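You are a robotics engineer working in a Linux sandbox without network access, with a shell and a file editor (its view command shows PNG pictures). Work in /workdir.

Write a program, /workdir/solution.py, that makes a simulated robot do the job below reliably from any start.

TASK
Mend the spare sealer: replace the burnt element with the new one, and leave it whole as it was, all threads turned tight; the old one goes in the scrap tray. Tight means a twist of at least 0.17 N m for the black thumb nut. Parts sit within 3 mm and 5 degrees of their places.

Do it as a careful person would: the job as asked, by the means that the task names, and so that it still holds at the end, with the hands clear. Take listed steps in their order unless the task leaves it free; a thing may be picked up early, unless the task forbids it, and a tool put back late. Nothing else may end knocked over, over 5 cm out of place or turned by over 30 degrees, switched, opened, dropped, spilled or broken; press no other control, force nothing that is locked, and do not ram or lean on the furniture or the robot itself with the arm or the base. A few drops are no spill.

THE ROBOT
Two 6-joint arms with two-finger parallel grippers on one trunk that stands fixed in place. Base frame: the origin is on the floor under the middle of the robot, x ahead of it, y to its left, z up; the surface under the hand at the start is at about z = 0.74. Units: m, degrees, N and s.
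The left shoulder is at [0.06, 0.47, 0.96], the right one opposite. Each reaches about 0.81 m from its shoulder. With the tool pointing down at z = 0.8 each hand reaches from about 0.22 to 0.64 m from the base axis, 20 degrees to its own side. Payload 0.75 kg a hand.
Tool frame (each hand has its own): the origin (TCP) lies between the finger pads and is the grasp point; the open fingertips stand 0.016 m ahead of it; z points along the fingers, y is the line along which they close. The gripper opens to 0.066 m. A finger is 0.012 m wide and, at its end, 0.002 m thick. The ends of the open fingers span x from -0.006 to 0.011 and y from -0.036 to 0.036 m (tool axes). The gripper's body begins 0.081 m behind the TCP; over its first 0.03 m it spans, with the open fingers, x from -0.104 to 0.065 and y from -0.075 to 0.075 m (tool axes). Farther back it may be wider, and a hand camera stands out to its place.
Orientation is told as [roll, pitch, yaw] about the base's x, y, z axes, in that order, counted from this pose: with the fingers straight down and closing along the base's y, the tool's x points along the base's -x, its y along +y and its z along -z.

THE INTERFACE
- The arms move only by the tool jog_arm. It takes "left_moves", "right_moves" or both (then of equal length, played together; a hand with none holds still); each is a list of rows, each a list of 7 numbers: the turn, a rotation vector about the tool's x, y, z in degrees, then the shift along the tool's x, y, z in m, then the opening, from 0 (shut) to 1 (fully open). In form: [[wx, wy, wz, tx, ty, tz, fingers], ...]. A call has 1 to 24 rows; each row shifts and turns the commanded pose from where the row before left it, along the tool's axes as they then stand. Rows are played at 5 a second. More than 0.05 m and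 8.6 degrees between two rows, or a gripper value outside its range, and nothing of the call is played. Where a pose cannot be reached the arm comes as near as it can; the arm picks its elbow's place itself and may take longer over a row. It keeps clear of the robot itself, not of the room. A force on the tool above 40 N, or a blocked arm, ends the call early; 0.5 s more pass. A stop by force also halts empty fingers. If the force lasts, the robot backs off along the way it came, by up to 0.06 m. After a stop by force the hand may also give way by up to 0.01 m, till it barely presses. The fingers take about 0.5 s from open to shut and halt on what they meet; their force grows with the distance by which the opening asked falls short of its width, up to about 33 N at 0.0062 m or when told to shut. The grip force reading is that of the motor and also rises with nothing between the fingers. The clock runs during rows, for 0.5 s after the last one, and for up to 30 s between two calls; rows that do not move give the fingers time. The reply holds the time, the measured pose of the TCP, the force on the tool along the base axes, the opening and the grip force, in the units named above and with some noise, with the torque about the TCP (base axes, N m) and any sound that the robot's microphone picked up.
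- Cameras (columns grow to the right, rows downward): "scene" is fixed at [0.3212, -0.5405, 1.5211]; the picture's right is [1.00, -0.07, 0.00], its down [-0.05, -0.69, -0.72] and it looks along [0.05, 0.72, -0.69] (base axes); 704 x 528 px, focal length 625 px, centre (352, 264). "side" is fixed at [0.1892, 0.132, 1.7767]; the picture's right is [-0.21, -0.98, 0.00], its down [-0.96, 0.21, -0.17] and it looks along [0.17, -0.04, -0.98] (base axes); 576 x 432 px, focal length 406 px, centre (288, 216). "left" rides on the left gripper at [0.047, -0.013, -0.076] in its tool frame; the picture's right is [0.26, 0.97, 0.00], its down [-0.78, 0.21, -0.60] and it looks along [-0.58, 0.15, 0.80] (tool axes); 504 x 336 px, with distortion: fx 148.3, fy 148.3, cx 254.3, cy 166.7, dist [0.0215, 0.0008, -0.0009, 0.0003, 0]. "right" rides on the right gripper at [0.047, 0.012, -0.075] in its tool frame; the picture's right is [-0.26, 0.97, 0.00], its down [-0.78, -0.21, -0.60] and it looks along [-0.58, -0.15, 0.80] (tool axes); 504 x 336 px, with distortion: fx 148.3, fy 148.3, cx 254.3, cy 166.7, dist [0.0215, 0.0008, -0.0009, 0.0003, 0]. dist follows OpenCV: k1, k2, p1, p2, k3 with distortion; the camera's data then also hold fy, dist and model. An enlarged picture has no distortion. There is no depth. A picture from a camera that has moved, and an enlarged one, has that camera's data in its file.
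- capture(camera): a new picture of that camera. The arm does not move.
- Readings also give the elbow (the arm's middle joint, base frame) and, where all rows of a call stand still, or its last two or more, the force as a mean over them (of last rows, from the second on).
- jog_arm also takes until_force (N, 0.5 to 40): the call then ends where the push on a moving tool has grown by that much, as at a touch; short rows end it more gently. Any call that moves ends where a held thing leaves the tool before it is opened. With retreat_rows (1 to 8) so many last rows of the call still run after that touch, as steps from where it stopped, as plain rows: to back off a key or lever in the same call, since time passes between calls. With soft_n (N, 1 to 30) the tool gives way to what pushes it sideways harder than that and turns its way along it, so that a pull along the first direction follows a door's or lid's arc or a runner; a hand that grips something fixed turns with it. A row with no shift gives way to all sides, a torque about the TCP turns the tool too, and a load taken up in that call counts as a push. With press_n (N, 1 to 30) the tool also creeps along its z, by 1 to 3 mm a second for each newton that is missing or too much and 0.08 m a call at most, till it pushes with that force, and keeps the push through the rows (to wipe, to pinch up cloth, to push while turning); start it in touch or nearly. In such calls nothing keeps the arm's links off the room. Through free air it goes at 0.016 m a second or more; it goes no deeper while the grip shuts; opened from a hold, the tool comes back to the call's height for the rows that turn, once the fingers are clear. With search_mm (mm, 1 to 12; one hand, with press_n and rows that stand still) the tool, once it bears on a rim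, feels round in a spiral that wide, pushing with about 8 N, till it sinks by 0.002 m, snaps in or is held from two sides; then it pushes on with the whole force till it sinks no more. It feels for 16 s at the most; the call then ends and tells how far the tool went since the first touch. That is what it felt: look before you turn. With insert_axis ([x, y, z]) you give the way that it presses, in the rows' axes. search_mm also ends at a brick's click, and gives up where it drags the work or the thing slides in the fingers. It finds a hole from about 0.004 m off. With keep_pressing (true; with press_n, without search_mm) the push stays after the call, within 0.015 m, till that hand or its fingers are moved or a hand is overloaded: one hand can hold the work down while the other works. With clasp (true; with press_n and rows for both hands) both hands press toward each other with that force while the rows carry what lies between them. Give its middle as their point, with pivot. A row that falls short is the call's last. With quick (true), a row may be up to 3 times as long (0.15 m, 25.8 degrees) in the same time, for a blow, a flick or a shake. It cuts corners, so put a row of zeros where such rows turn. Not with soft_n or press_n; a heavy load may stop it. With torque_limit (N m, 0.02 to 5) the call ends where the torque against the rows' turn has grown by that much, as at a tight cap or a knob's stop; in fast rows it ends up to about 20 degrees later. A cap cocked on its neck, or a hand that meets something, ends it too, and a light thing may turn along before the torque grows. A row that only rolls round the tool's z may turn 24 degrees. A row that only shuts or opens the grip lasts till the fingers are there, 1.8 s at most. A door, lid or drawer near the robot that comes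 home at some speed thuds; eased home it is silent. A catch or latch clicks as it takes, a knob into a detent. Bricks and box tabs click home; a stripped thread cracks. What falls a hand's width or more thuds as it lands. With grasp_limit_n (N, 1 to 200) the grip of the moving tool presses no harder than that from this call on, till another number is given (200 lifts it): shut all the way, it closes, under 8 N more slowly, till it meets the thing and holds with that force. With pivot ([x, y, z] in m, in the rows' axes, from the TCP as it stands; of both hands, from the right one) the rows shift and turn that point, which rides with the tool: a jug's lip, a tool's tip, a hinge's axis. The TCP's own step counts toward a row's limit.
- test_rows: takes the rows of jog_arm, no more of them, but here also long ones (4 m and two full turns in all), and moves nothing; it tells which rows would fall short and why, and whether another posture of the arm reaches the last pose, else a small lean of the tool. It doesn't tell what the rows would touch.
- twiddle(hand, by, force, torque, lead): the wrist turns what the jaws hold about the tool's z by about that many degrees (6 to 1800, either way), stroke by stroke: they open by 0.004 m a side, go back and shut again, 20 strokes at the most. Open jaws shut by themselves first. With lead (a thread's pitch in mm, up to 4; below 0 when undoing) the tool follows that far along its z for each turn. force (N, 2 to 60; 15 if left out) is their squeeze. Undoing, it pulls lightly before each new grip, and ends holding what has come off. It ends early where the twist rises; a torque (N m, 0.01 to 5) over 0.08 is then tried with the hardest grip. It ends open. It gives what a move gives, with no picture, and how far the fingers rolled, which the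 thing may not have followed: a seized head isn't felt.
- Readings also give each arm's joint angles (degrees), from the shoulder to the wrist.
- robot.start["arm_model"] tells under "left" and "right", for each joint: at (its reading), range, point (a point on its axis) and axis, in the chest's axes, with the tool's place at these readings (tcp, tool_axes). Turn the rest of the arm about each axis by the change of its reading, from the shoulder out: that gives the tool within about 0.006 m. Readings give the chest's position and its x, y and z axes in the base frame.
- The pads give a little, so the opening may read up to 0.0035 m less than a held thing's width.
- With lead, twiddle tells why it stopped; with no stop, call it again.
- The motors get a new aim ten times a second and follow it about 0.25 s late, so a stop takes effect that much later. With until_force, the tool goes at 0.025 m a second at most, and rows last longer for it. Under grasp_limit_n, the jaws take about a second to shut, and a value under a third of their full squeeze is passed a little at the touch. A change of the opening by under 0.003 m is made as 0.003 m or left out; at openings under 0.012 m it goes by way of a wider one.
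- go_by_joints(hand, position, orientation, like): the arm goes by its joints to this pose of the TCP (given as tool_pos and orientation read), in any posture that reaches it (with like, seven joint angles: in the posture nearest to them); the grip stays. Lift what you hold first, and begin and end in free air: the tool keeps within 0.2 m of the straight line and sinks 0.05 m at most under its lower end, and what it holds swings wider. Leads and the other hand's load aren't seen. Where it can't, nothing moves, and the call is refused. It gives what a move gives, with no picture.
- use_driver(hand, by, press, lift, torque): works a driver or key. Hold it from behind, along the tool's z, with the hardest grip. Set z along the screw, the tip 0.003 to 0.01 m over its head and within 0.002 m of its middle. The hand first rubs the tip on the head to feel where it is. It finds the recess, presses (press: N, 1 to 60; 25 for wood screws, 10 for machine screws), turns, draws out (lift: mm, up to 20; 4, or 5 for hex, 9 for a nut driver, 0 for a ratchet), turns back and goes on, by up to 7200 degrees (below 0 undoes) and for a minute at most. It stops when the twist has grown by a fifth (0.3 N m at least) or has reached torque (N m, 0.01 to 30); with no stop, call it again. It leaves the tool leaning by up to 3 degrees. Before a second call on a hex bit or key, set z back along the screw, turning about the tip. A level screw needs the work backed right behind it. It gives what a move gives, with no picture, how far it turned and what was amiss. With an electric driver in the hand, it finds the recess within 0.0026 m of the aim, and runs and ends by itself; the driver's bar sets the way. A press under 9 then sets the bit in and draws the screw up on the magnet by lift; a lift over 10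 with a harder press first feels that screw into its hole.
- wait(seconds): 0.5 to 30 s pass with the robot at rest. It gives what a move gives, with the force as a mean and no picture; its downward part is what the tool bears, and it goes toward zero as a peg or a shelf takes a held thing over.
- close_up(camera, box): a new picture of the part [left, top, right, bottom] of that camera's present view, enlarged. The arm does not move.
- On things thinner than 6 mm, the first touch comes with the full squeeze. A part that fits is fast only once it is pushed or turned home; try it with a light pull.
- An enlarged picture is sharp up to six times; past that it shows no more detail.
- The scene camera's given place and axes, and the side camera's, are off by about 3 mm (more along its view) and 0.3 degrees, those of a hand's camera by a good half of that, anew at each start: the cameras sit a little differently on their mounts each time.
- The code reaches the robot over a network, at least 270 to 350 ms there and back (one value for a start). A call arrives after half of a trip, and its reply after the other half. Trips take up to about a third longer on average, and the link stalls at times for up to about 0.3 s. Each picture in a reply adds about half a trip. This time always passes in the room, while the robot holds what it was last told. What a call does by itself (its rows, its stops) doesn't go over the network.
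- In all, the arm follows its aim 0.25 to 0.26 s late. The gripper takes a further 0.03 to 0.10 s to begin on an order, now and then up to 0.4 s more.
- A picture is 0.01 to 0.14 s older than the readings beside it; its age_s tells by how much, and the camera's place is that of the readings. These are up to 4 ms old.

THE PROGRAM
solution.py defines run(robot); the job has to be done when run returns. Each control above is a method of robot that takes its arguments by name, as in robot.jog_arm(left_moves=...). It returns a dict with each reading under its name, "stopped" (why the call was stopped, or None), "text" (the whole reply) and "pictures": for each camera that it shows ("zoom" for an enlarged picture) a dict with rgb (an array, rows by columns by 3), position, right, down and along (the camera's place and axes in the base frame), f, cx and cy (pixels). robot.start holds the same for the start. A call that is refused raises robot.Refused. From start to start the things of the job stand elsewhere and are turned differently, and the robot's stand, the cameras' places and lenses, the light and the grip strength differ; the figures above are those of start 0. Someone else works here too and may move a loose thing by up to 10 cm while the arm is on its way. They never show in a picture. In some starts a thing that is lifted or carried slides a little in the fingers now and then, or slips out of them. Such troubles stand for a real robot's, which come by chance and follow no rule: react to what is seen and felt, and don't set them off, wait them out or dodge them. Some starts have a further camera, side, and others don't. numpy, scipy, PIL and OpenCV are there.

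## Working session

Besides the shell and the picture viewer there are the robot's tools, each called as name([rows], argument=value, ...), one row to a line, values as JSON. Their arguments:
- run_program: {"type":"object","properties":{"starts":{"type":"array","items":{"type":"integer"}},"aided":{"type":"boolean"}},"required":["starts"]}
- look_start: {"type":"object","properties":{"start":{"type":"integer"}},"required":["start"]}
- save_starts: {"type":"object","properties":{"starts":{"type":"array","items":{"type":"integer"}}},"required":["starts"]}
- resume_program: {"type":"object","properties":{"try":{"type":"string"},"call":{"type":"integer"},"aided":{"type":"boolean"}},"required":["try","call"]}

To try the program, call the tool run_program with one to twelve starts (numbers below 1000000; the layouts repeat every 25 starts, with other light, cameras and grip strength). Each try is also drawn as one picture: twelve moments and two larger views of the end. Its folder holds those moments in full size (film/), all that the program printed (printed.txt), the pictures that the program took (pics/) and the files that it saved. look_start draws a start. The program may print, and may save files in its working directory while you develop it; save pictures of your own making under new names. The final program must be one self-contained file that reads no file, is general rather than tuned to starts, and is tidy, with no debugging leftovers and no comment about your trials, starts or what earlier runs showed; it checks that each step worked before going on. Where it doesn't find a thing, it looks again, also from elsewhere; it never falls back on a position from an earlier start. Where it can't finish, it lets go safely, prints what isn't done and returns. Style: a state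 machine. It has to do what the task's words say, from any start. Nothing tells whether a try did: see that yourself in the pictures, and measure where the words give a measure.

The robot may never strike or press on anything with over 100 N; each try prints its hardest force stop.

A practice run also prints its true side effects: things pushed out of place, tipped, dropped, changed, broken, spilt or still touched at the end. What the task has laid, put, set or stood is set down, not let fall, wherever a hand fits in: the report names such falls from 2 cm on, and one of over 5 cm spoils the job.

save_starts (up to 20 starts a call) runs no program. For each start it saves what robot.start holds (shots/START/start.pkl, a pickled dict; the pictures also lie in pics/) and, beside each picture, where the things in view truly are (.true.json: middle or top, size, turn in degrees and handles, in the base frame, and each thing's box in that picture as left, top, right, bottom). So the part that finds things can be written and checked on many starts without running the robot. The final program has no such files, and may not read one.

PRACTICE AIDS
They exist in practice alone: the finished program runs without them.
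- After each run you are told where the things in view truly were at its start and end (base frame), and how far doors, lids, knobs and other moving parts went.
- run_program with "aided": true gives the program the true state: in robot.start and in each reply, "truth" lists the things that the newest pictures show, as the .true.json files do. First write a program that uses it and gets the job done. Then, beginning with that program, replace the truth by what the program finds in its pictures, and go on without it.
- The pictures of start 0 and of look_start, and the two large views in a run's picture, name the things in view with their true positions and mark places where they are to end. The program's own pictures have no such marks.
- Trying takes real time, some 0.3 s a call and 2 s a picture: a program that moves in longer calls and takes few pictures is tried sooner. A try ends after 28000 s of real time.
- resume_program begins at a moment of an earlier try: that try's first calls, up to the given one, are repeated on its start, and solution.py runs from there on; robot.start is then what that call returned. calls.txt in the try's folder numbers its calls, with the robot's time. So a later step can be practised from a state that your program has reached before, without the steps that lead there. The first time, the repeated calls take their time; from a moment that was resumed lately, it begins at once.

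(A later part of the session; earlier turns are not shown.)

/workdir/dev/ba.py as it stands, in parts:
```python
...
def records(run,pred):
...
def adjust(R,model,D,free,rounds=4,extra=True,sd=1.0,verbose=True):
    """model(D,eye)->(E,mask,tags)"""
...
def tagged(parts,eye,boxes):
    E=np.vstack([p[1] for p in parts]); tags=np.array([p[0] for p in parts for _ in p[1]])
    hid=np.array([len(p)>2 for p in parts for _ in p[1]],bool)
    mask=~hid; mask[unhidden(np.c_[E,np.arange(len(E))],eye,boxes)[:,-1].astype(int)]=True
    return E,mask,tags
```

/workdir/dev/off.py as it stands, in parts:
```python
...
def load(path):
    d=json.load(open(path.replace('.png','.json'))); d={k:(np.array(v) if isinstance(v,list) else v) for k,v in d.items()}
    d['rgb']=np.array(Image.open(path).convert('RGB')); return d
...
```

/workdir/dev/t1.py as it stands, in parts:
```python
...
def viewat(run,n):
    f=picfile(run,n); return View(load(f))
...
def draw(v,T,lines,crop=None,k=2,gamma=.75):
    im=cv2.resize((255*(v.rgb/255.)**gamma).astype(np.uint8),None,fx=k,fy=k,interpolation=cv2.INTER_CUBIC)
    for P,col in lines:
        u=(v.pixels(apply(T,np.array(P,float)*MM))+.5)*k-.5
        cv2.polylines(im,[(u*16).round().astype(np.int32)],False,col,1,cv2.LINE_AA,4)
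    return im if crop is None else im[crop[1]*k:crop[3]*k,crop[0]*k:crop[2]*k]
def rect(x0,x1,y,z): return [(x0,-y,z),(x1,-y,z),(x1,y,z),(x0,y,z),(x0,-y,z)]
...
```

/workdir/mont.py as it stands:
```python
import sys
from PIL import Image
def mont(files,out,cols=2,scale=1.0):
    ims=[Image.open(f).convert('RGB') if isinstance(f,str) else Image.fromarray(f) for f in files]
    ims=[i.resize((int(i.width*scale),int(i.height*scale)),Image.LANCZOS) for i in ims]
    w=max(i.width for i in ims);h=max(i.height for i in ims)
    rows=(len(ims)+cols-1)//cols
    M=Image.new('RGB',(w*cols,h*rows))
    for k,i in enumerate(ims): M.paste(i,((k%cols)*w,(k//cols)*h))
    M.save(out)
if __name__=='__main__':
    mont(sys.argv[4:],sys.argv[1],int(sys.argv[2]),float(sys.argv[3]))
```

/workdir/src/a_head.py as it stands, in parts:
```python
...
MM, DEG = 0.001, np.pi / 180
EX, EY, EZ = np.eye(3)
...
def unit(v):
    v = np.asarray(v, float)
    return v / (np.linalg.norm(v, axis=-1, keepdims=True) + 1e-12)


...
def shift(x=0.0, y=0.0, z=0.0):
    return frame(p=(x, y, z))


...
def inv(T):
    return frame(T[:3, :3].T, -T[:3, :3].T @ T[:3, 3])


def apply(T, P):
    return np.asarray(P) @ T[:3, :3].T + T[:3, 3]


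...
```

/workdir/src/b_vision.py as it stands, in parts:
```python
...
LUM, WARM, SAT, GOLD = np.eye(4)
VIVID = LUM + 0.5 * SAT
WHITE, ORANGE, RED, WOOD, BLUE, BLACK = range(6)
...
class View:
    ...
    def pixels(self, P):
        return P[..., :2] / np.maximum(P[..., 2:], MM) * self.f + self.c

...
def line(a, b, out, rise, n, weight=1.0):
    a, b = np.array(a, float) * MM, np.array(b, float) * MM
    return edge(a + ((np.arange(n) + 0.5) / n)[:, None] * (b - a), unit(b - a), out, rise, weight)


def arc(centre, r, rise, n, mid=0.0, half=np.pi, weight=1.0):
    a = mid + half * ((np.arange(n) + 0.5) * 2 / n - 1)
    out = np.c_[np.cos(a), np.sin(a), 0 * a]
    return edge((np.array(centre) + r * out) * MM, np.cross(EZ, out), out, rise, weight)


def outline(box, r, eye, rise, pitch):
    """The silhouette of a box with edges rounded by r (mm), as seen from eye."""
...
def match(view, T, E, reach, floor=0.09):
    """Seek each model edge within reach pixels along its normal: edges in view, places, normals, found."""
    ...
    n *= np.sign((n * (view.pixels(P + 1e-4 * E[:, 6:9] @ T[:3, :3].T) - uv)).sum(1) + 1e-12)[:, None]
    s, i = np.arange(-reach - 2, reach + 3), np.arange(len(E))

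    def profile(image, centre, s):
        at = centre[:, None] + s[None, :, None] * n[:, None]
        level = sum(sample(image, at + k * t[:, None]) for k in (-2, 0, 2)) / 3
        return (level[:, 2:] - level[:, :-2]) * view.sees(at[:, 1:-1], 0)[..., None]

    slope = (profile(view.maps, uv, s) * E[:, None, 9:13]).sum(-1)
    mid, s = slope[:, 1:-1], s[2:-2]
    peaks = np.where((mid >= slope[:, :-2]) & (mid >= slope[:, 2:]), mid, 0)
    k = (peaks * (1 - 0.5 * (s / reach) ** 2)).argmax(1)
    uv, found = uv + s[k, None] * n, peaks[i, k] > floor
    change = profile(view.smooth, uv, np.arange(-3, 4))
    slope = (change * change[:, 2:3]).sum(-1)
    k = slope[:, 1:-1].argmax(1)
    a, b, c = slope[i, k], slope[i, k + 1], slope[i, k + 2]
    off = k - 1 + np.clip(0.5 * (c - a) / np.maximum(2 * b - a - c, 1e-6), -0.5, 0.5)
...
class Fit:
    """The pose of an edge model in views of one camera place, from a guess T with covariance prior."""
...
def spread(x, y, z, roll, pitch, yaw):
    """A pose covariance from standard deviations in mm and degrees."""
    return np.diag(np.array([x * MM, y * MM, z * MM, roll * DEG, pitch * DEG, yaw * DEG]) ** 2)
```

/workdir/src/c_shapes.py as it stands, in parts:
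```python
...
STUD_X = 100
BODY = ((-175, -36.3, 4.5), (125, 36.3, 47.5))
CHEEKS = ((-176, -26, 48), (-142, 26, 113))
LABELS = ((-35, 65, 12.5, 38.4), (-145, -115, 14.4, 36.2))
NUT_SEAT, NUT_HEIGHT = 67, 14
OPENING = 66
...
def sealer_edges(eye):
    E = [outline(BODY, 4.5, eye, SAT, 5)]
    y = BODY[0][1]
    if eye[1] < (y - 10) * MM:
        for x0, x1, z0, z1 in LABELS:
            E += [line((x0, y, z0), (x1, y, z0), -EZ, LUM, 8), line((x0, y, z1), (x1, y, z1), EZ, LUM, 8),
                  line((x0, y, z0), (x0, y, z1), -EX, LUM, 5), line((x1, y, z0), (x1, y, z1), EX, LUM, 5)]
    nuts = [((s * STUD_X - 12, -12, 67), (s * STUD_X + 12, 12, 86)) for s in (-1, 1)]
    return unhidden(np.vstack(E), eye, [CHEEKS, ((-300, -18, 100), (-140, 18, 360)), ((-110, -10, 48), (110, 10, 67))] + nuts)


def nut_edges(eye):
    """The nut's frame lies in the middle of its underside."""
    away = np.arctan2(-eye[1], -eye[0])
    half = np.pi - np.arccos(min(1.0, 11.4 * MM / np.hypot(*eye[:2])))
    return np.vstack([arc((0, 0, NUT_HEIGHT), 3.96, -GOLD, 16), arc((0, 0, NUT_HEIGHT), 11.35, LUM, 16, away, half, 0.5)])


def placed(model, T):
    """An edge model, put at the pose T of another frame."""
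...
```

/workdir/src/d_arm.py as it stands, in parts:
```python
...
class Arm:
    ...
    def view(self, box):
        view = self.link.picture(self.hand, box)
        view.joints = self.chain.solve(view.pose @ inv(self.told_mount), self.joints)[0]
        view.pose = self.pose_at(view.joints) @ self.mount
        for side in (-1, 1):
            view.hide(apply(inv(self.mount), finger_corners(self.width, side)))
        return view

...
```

View /tmp/a.png

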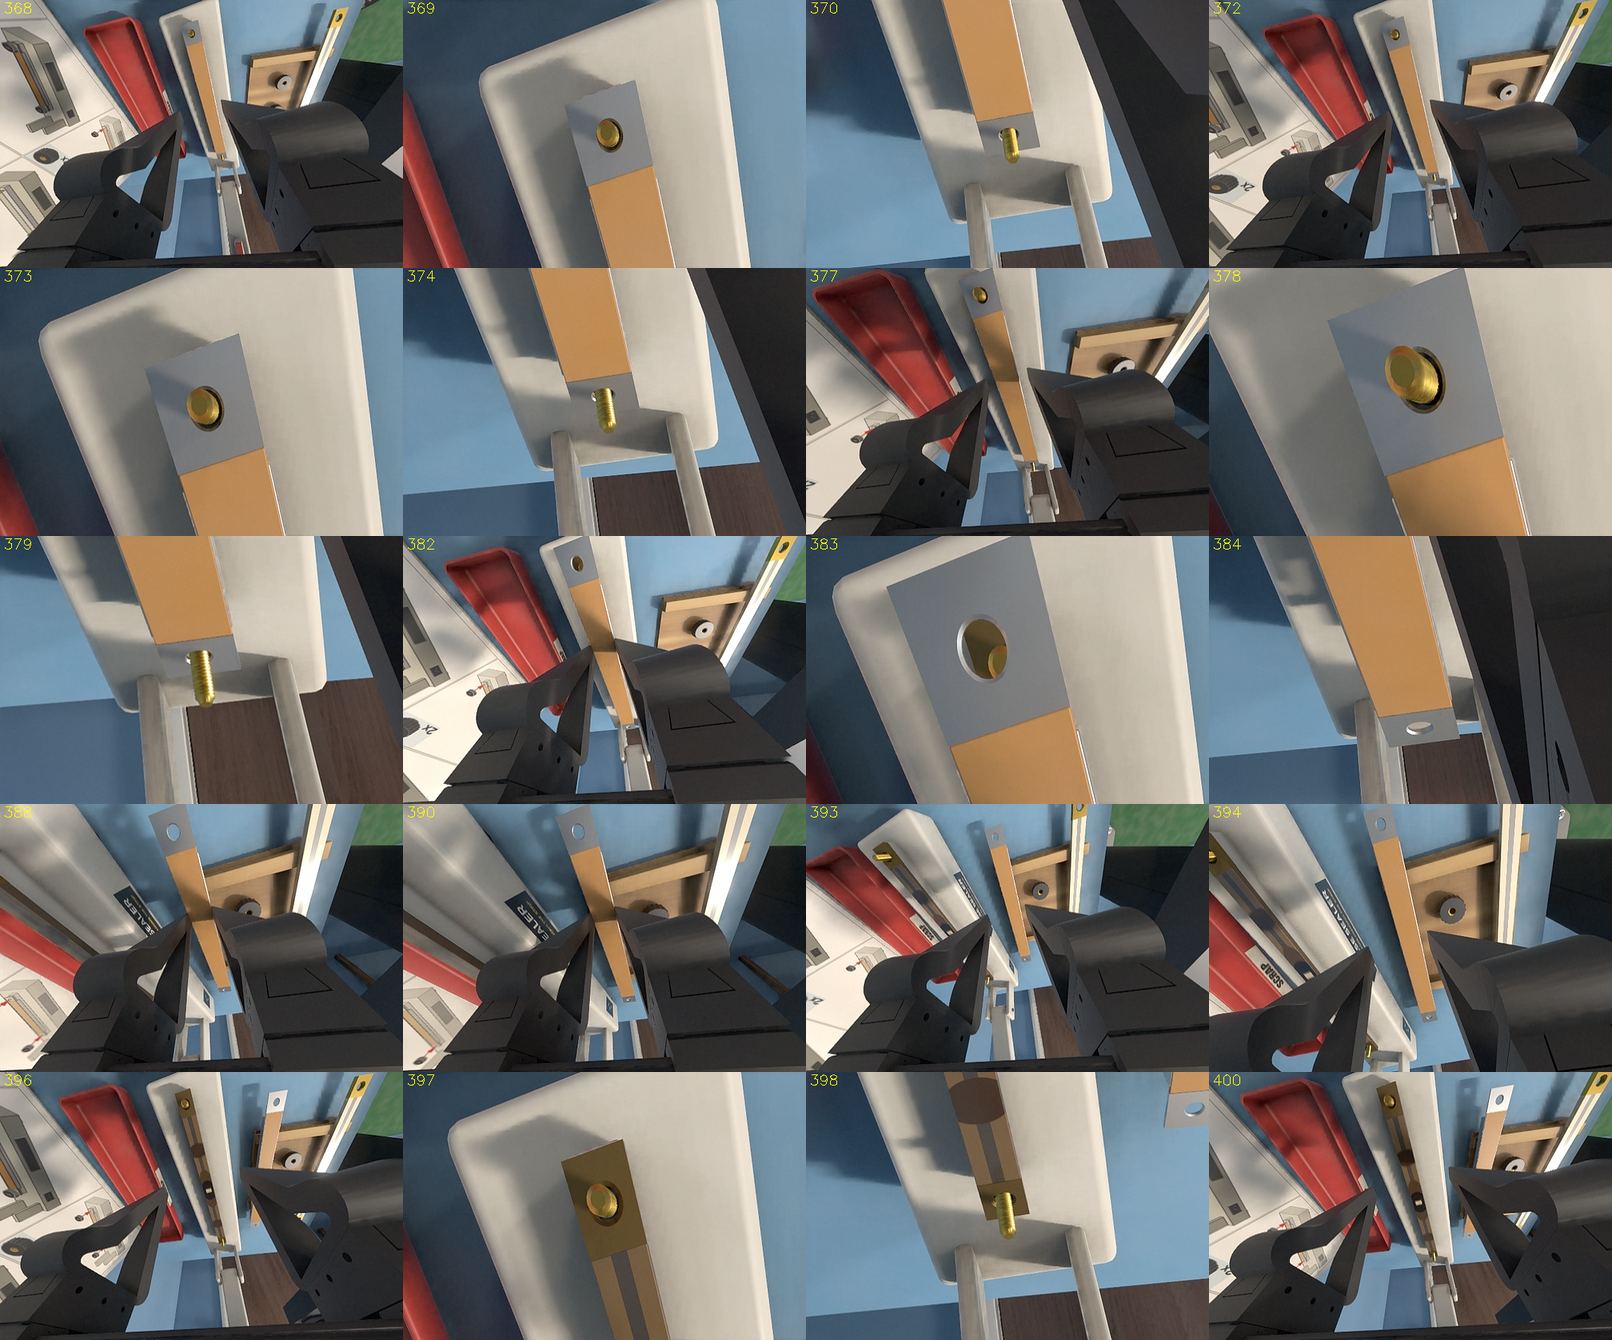

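View /tmp/b.png

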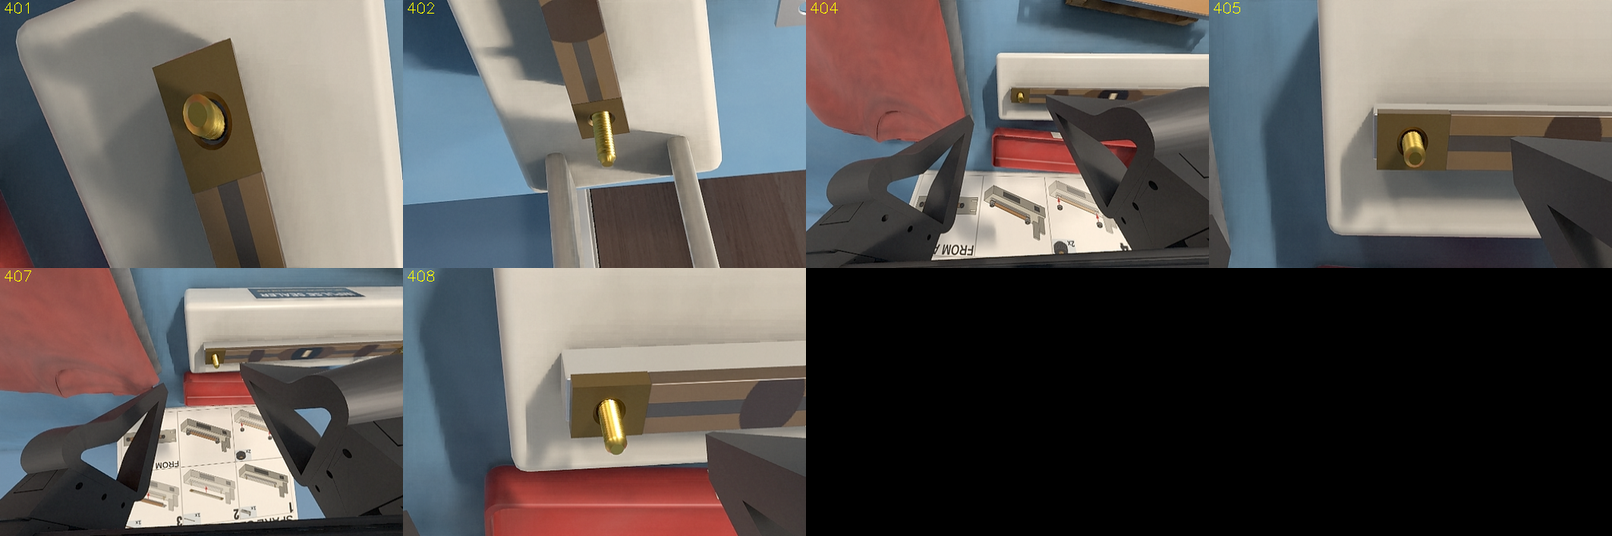

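```bash
cd /workdir; python - <<'E'
s=open('src/c_shapes.py').read()
s=s.replace("BODY = ((-175, -36.3, 4.5), (125, 36.3, 47.5))","BODY = ((-175.1, -36, 5.1), (124.9, 36, 48.5))")
s=s.replace("LABELS = ((-35, 65, 12.5, 38.4), (-145, -115, 14.4, 36.2))","LABELS = ((-35.2, 64.6, 13.3, 39.3), (-146, -115.8, 14.3, 36.2))")
s=s.replace("outline(BODY, 4.5, eye, SAT, 5)","outline(BODY, 5.2, eye, SAT, 5)")
s=s.replace("arc((0, 0, NUT_HEIGHT), 3.96, -GOLD, 16), arc((0, 0, NUT_HEIGHT), 11.35, LUM","arc((0, 0, NUT_HEIGHT), 3.9, -GOLD, 16), arc((0, 0, NUT_HEIGHT - 0.3), 11.6, LUM")
open('src/c_shapes.py','w').write(s)
s=open('src/b_vision.py').read()
s=s.replace("VIVID = LUM + 0.5 * SAT","VIVID, ANY = LUM + 0.5 * SAT, np.zeros(4)")
s=s.replace("""    slope = (profile(view.maps, uv, s) * E[:, None, 9:13]).sum(-1)
""","""    change, rise = profile(view.maps, uv, s), E[:, None, 9:13]
    slope = np.where(rise.any(-1), (change * rise).sum(-1), 0.7 * np.linalg.norm(change, axis=-1))
""")
open('src/b_vision.py','w').write(s)
E
cat > /tmp/r2.py <<'E'
exec(open('dev/ba.py').read())
def whole(eye): return np.vstack([sealer_edges(eye)]+[placed(nut_edges,shift(s*.1,0,.067))(eye) for s in(-1,1)])
for s in(0,1,5):
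  R=records(f'runs/013_start{s}',lambda f:f['name']=='whole' and f['share']>.5)[::3]; out=[]
  for r in R:
    P=spread(5,5,5,2,2,2)
    a=Fit(r['V'],r['T'],whole,P,5); b=Fit(r['V'][:1],r['T'],sealer_edges,P,5); c=Fit(r['V'],r['T'],sealer_edges,P,5)
    eye=inv(a.T)[:3,3]; p=np.array([np.sign(eye[0])*.1,0,.078])
    d=lambda f:(apply(inv(a.T)@f.T,p)-p)/MM
    J=np.c_[np.eye(3),-np.cross(p,np.eye(3)).T]
    out.append(np.r_[d(b),d(c),np.sqrt(np.diag(J@b.cov@J.T))/MM,b.share,a.share])
    if s==0: print(r['n'],(eye/MM).round(),len(r['V']),out[-1])
  out=np.array(out); print(s,len(out),'med',np.median(out,0),'\n mad',1.48*np.median(np.abs(out-np.median(out,0)),0),'\n max',np.abs(out).max(0))
E
time python /tmp/r2.py
```

```text
14 [  8. -85. 267.] 1 [-0.01 -0.11  0.35 -0.01 -0.11  0.35  0.69  0.54  1.02  0.87  0.87]
28 [ 56. -56. 161.] 2 [ 0.38 -0.29  0.71  0.69 -0.21 -0.02  0.51  0.6   0.52  0.91  0.93]
37 [ 59. -55. 161.] 2 [-0.06 -0.13  0.78  0.45 -0.21  0.16  0.73  0.86  0.55  0.98  0.91]
46 [ 59. -56. 160.] 2 [ 0.26 -0.52  0.64  0.49 -0.3   0.16  0.55  0.86  0.55  0.9   0.88]
57 [ 49. -67. 185.] 1 [-0.58 -1.12  1.16 -0.58 -1.12  1.16  2.96  3.52  4.41  1.    0.96]
65 [ 20. -24. 140.] 2 [ 0.33 -0.11 -0.13 -0.12 -0.09 -0.02  1.81  1.22  0.72  1.    0.75]
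74 [143. -72. 140.] 2 [ 0.05 -0.08  0.35  0.03  0.1   0.03  0.25  0.32  0.47  0.94  0.91]
84 [144. -72. 142.] 2 [ 0.11 -0.19  0.44 -0.03  0.05  0.12  0.24  0.31  0.47  0.94  0.91]
94 [-109.  -10.  193.] 2 [-0.41  0.14 -0.09 -0.26  0.24 -0.04  5.14  1.41  0.72  1.    0.99]
103 [-93. -10. 192.] 2 [ 0.24  0.1   0.13 -1.07  0.    0.02  4.48  1.38  0.75  0.88  0.89]
112 [-110.   -9.  194.] 2 [-0.25  0.07 -0.08 -0.02  0.18 -0.04  5.15  1.41  0.75  0.98  0.97]
122 [-22.   9. 152.] 2 [ 0.69  0.02 -0.01  0.83  0.13 -0.06  5.06  1.51  0.4   0.98  0.96]
131 [-22.   5. 150.] 2 [ 1.11 -0.11  0.01  1.18  0.03 -0.01  5.04  1.53  0.32  1.    0.95]
140 [-23.   7. 148.] 2 [ 1.13 -0.08  0.02  1.21  0.03 -0.03  5.04  1.53  0.35  0.96  0.94]
151 [155. -57. 194.] 1 [ 0.25  0.03 -0.18  0.25  0.03 -0.18  0.58  0.54  0.73  0.65  0.66]
159 [115. -81. 145.] 2 [ 0.02 -0.1  -0.13  0.1  -0.07 -0.23  0.21  0.32  0.56  0.97  0.91]
168 [181.  23. 156.] 2 [-0.13  0.25 -0.22  0.1   0.37 -0.28  0.44  0.56  0.42  0.98  0.89]
177 [180.  22. 154.] 2 [-0.05  0.18 -0.08  0.08  0.31 -0.22  0.42  0.55  0.4   1.    0.89]
186 [ 95.  17. 196.] 2 [ 0.32 -0.37 -0.2   0.16 -0.18 -0.09  0.6   1.27  0.91  1.    0.97]
195 [ 86.  10. 198.] 2 [ 0.14 -0.34 -0.11 -0.05 -0.2  -0.03  0.93  1.2   1.15  0.98  0.93]
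204 [ 94.  17. 197.] 2 [ 0.4  -0.43 -0.26  0.15 -0.21 -0.06  0.61  1.26  0.93  1.    0.98]
0 21 med [ 0.14 -0.11 -0.01  0.1   0.   -0.03  0.69  1.2   0.56  0.98  0.91] 
 mad [0.29 0.26 0.25 0.22 0.26 0.08 0.65 0.5  0.24 0.03 0.05] 
 max [1.13 1.12 1.16 1.21 1.12 1.16 5.15 3.52 4.41 1.   0.99]
1 24 med [ 0.38 -0.1   0.15  0.07  0.04 -0.05  1.19  0.72  0.65  0.96  0.9 ] 
 mad [0.95 0.3  0.39 0.35 0.33 0.21 0.94 0.35 0.1  0.06 0.06] 
 max [4.35 0.86 1.65 3.51 0.89 1.81 5.15 1.95 2.71 1.   0.97]
5 21 med [-0.07 -0.15 -0.04 -0.03 -0.05 -0.04  1.    1.26  0.69  1.    0.95] 
 mad [0.22 0.47 0.27 0.15 0.26 0.05 0.55 0.55 0.14 0.   0.04] 
 max [1.86 0.7  1.23 0.83 0.66 0.66 5.11 2.21 1.56 1.   1.  ]
real	0m7.895s
user	0m7.311s
sys	0m0.659s
```

```bash
cd /workdir; cat >> dev/ba.py <<'E'
def more(r,k):
    v0=r['V'][0]
    for n in range(r['n']+1,r['n']+1+k):
        v=viewat(r['run'],n); g=np.dstack(np.meshgrid(np.arange(v.size[0]),np.arange(v.size[1])))
        v.clear=cv2.remap(v0.clear,*[a.astype(np.float32) for a in ((g-v.c)/v.f*v0.f+v0.c).transpose(2,0,1)],cv2.INTER_NEAREST); r['V'].append(v)
    return r
def overlay(v, T, E, img=None):
    img = (255 * (v.rgb / 255.) ** .75).astype(np.uint8) if img is None else img
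    e, uv, n, ok = match(v, T, E, 2)
    p = v.pixels(apply(T, e[:, :3])); good = ok & (np.abs(((p - uv) * n).sum(1)) < 1)
    for a, m, g in zip(p, n, good):
        t = np.array([-m[1], m[0]]) * 1.5
        cv2.line(img, tuple(((a - t) * 16).astype(int).tolist()), tuple(((a + t) * 16).astype(int).tolist()), (0, 255, 0) if g else (255, 0, 255), 1, cv2.LINE_AA, 4)
    return img
E
cat > /tmp/r3.py <<'E'
exec(open('dev/ba.py').read())
run='runs/015_start4'
get=lambda n,k: more(records(run,lambda f:f['n'][0]==n)[0],k)
A=[get(n,2) for n in(368,372,377)]; Bq=[get(396,2),get(400,2),get(404,1),get(407,1)]
for r in A+Bq: r['T']=Fit(r['V'],r['T'],sealer_edges,spread(5,5,5,2,2,2),5).T
def stud(D,eye,s,z0):
    c=np.array([s*100,0,0.]); d=unit((eye/MM-c)*(1,1,0)); n=np.cross(EZ,d); r=D['sr']
    return np.vstack([line(c+k*r*n+EZ*z0,c+k*r*n+EZ*D['sz'],k*n,ANY,6) for k in(-1,1)]),arc(c+EZ*D['tz'],D['tr'],ANY,6,np.arctan2(-d[1],-d[0]),.9)
def strip(D,k):
    x,y,z,hw,L,M=[D[k+c] for c in('x','y','z','w','L','M')]; P=[]
    P+=[(k+'long',np.vstack([line((x-M+6,y+s*hw,z),(x+M-6,y+s*hw,z),s*EY,ANY,30) for s in(-1,1)]))]
    P+=[(k+'side',np.vstack([line((x+e*M,y+s*D[k+'v'],z),(x+e*L,y+s*D[k+'v'],z),s*EY,ANY,6) for s in(-1,1) for e in(-1,1)]))]
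    P+=[(k+'cross',np.vstack([line((x+e*M,y-hw,z),(x+e*M,y+hw,z),e*EX,ANY,8) for e in(-1,1)]))]
    P+=[(k+'end',np.vstack([line((x+e*L,y-hw,z),(x+e*L,y+hw,z),e*EX,ANY,8) for e in(-1,1)]))]
    if k=='e': P+=[('stripe',np.vstack([line((x-M+2,y+s*D['es'],z),(x+M-2,y+s*D['es'],z),s*EY,ANY,30) for s in(-1,1)]))]
    return P
def mk(k):
  def model(D,eye):
    P=[('body',sealer_edges(eye))]+strip(D,k)
    for s in(-1,1):
        a,b=stud(D,eye,s,68); P+=[('stud',a),('tip',b)]
    return tagged(P,eye,[CHEEKS])
  return model
D=dict(sr=2.5,sz=76,tr=1.6,tz=78.3,cx=0,cy=0,cz=67,cw=9.6,cv=9.6,cL=109,cM=91,ex=0,ey=0,ez=65,ew=7,ev=7,eL=109,eM=91,es=2)
adjust(A,mk('c'),D,['sr','tz']+[k for k in D if k[0]=='c'],rounds=8,extra=False,sd=.5)
adjust(Bq,mk('e'),D,['sr','tz']+[k for k in D if k[0]=='e'],rounds=8,extra=False,sd=.5)
ims=[]
for R,k in((A[1:],'c'),(Bq[1:],'e')):
    for r in R:
        E=mk(k)(D,inv(r['T'])[:3,3])[0]
        ims+=[overlay(v,r['T'],E) for v in r['V'][1:]]
mont(ims,'/tmp/a.png',3,1)
E
time python /tmp/r3.py
```

```text
sr=2.53(0.02) tz=78.56(0.09) cx=-0.26(0.14) cy=0.06(0.03) cz=67.00(0.18) cw=9.64(0.03) cv=9.84(0.02) cL=109.29(0.17) cM=91.03(0.14) | bias,f%,cx,cy [0. 0. 0. 0.]
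body:264 +0.17 0.30; bodyZ:161 -0.01 0.25; ccross:48 +0.02 0.23; ccrossZ:48 +0.34 0.50; cend:34 +0.08 0.23; cendZ:28 -0.21 0.34; clong:180 -0.08 0.29; clongZ:53 -0.02 0.36; cside:63 -0.00 0.14; csideZ:63 -0.00 0.09; stud:72 -0.26 2.23; studZ:72 -0.02 0.37; tip:36 +0.41 0.53; tipZ:35 +0.09 0.34;
sr=2.54(0.02) tz=78.54(0.10) ex=-0.01(0.09) ey=-0.03(0.03) ez=65.64(0.13) ew=6.86(0.03) ev=7.02(0.02) eL=108.96(0.10) eM=90.80(0.09) es=2.00(0.02) | bias,f%,cx,cy [ 0. -0. -0.  0.]
body:393 +0.03 0.24; bodyZ:157 -0.01 0.23; ecross:53 +0.06 0.35; ecrossZ:48 +0.08 0.20; eend:46 -0.00 0.25; eendZ:45 -0.03 0.45; elong:198 -0.01 0.20; elongZ:50 +0.25 1.10; eside:75 -0.01 0.22; esideZ:72 -0.03 0.21; stripe:121 -0.01 0.10; stripeZ:40 +0.05 0.19; stud:72 -0.02 0.29; studZ:72 +0.06 0.61; tip:36 -0.29 1.35; tipZ:36 +0.33 0.55;
real	0m4.933s
user	0m4.992s
sys	0m0.136s
```

View /tmp/a.png

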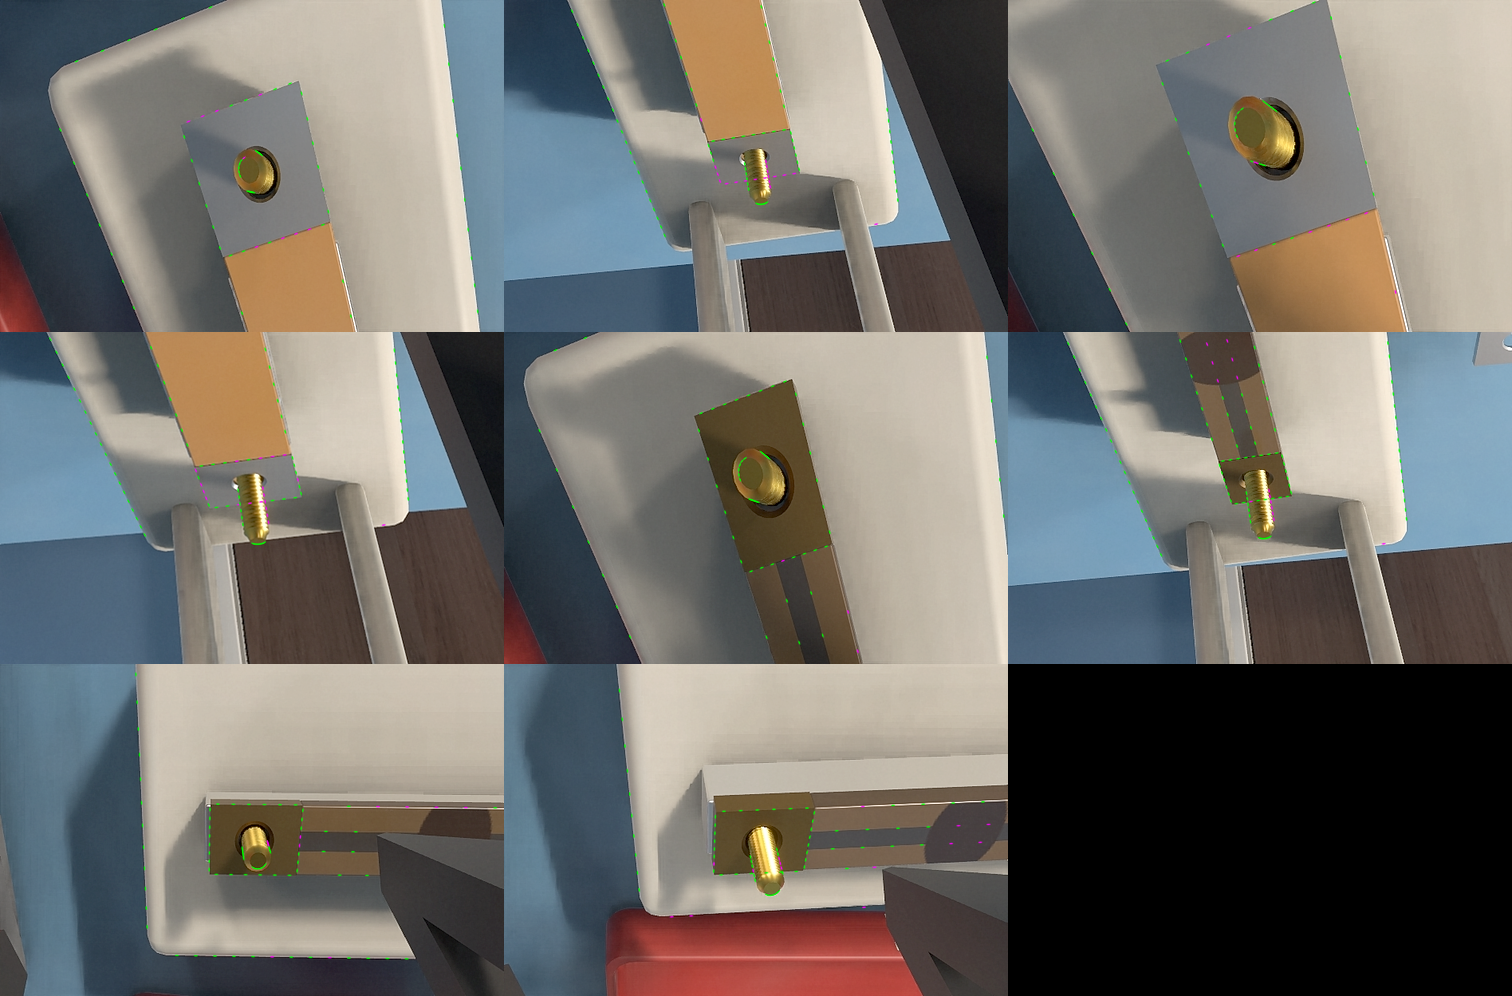

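```bash
cd /workdir; cat >> /tmp/r3.py <<'E'
ims=[]
for r,crop in((Bq[3],(170,85,290,165)),(Bq[2],(180,110,300,190))):
    v=r['V'][1]
    ims.append(draw(v,r['T'],[],crop,6))
    ims.append(draw(v,r['T'],[(rect(-110,110,7,60.5),(0,255,0)),(rect(-110,110,7,48.5),(255,0,0)),(rect(-109,109,7,65.5),(0,255,255))],crop,6))
mont(ims,'/tmp/a.png',2,1)
E
python /tmp/r3.py >/dev/null
```

```text
(no output)
```

View /tmp/a.png

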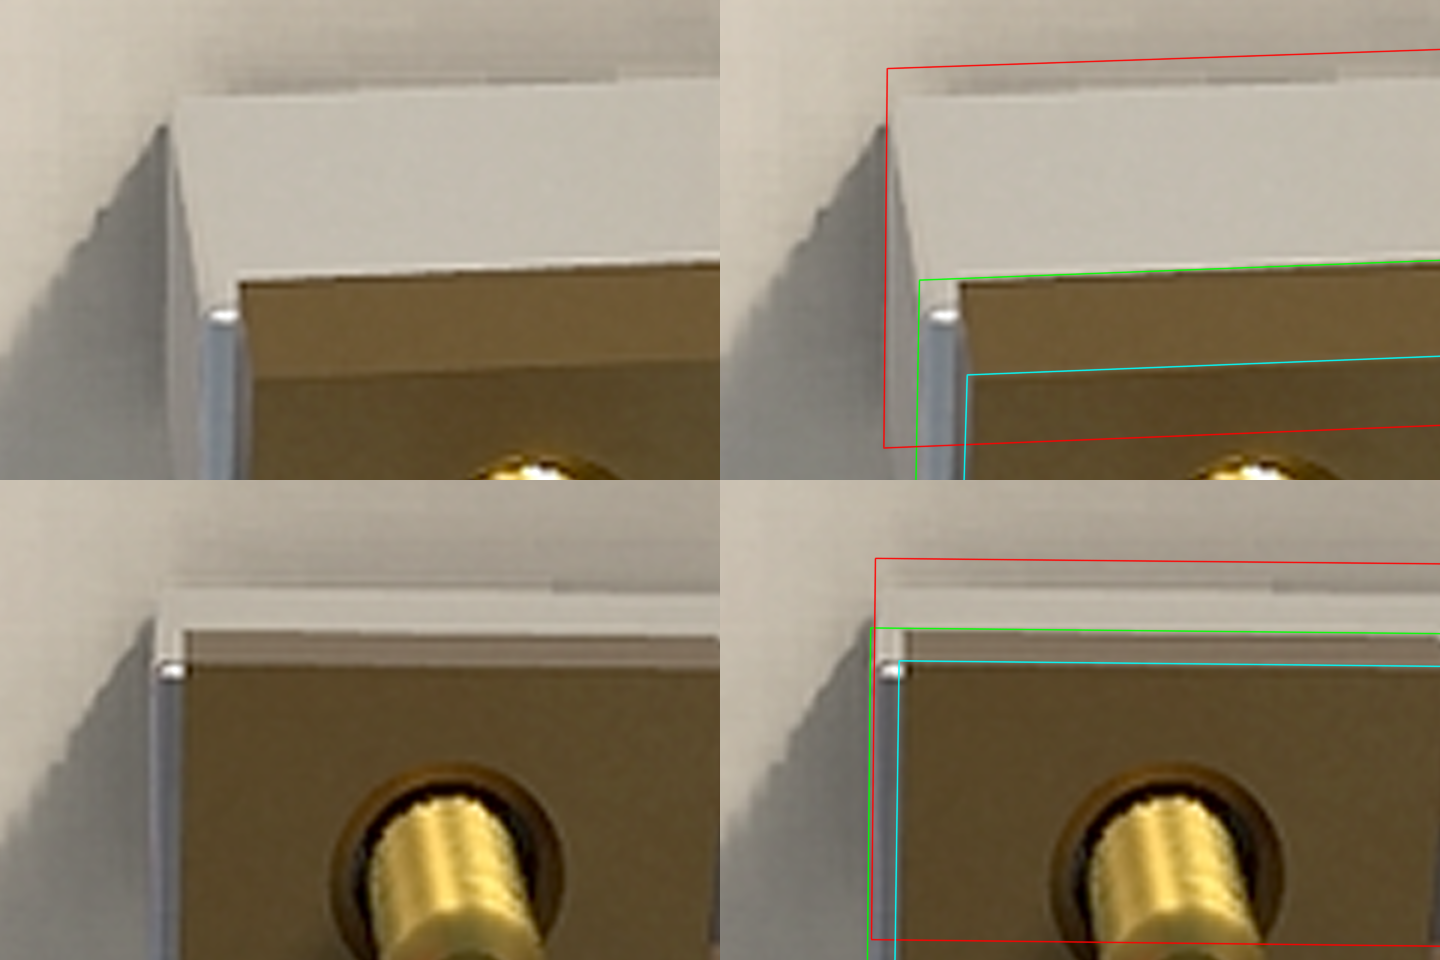

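```bash
cd /workdir; python - <<'E'
s=open('src/c_shapes.py').read()
s=s.replace("BODY = ((-175.1, -36, 5.1), (124.9, 36, 48.5))","BODY = ((-175.1, -36, 4.6), (124.9, 36, 48))")
s=s.replace("LABELS = ((-35.2, 64.6, 13.3, 39.3), (-146, -115.8, 14.3, 36.2))","LABELS = ((-35.2, 64.6, 12.8, 38.8), (-146, -115.8, 13.8, 35.7))")
s=s.replace("NUT_SEAT, NUT_HEIGHT = 67, 14","NUT_SEAT, NUT_HEIGHT = 66.5, 14")
open('src/c_shapes.py','w').write(s)
E
cat > /tmp/c.py <<'E'
exec(open('dev/t1.py').read())
np.set_printoptions(precision=2,suppress=True,linewidth=200)
th=json.load(open('shots/0/pics/000_side.true.json'))['things']
for t in th: print({k:v for k,v in t.items() if k not in('box',)})
ims=[]
for run,n in(('013_start0',14),('013_start0',23),('013_start1',14),('013_start1',23),('013_start5',14),('013_start5',23),('015_start4',14),('015_start4',23),('015_start4',394)):
    log=pickle.load(open('runs/'+run+'/log.pkl','rb'))[0]; ns=[l[0] for l in log if l[1]=='close_up']; n=min(ns,key=lambda m:abs(m-n))
    ims.append(viewat('runs/'+run,n).rgb)
mont(ims,'/tmp/a.png',3,1)
E
python /tmp/c.py
```

```text
{'name': 'spare sealer', 'centre': [0.456, 0.127, 0.796], 'size': [0.3, 0.072, 0.112], 'yaw': -93.0, 'tilt': 0, 'foot_top_z': [0.74, 0.852]}
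{'name': 'new element', 'centre': [0.263, 0.07, 0.758], 'size': [0.218, 0.014, 0.005], 'yaw': -90.0, 'tilt': 0, 'foot_top_z': [0.756, 0.761]}
{'name': 'jaw cover', 'centre': [0.454, 0.102, 0.802], 'size': [0.218, 0.02, 0.009], 'yaw': -93.0, 'tilt': 0, 'foot_top_z': [0.797, 0.807]}
{'name': 'black thumb nut', 'centre': [0.461, 0.202, 0.814], 'size': [0.025, 0.024, 0.014], 'yaw': -93.0, 'tilt': 0, 'foot_top_z': [0.807, 0.821]}
{'name': 'black thumb nut', 'centre': [0.448, 0.002, 0.814], 'size': [0.025, 0.024, 0.014], 'yaw': -93.0, 'tilt': 0, 'foot_top_z': [0.807, 0.821]}
{'name': 'scrap tray', 'top': [0.568, 0.077, 0.744], 'size': [0.264, 0.069], 'yaw': -90.0}
{'name': 'spare sealer arm', 'centre': [0.468, 0.327, 0.985], 'handles': [[0.471, 0.379, 1.059]], 'moves': 'turns', 'axis': [-1.0, 0.06, 0.0], 'pivot': [0.464, 0.261, 0.84], 'now': 115.0, 'shut_open': [0.0, 115.0]}
{'name': 'strip rest', 'centre': [0.307, 0.07, 0.748], 'size': [0.14, 0.12, 0.016], 'yaw': -90.0, 'tilt': 0, 'foot_top_z': [0.74, 0.756]}
{'name': 'folded red t-shirt', 'centre': [0.448, -0.2, 0.771], 'size': [0.215, 0.244, 0.021], 'yaw': -88.0, 'tilt': 0, 'foot_top_z': [0.761, 0.781]}
{'name': 'folded grey t-shirt', 'centre': [0.445, -0.196, 0.75], 'size': [0.215, 0.244, 0.021], 'yaw': -91.0, 'tilt': 0, 'foot_top_z': [0.738, 0.762]}
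{'name': 'scrap tray', 'centre': [0.568, 0.077, 0.753], 'size': [0.27, 0.075, 0.026], 'yaw': -90.0, 'tilt': 0, 'foot_top_z': [0.74, 0.766]}
{'name': 'sealer leaflet', 'centre': [0.755, 0.056, 0.873], 'size': [0.42, 0.193, 0.265], 'yaw': -82.0, 'tilt': 0, 'foot_top_z': [0.74, 1.005]}
{'name': 'yellow t-shirt', 'centre': [0.37, -0.44, 0.77], 'corners': [[0.361, -0.546, 0.752], [0.483, -0.475, 0.746], [0.37, -0.34, 0.749], [0.276, -0.345, 0.755]], 'top_z': 0.828, 'own_corners': [[0.292, -0.42, 0.742], [0.359, -0.468, 0.744], [0.359, -0.526, 0.741], [0.314, -0.351, 0.741]], 'lies_open': 0.17, 'neck': [0.469, -0.464, 0.749]}
```

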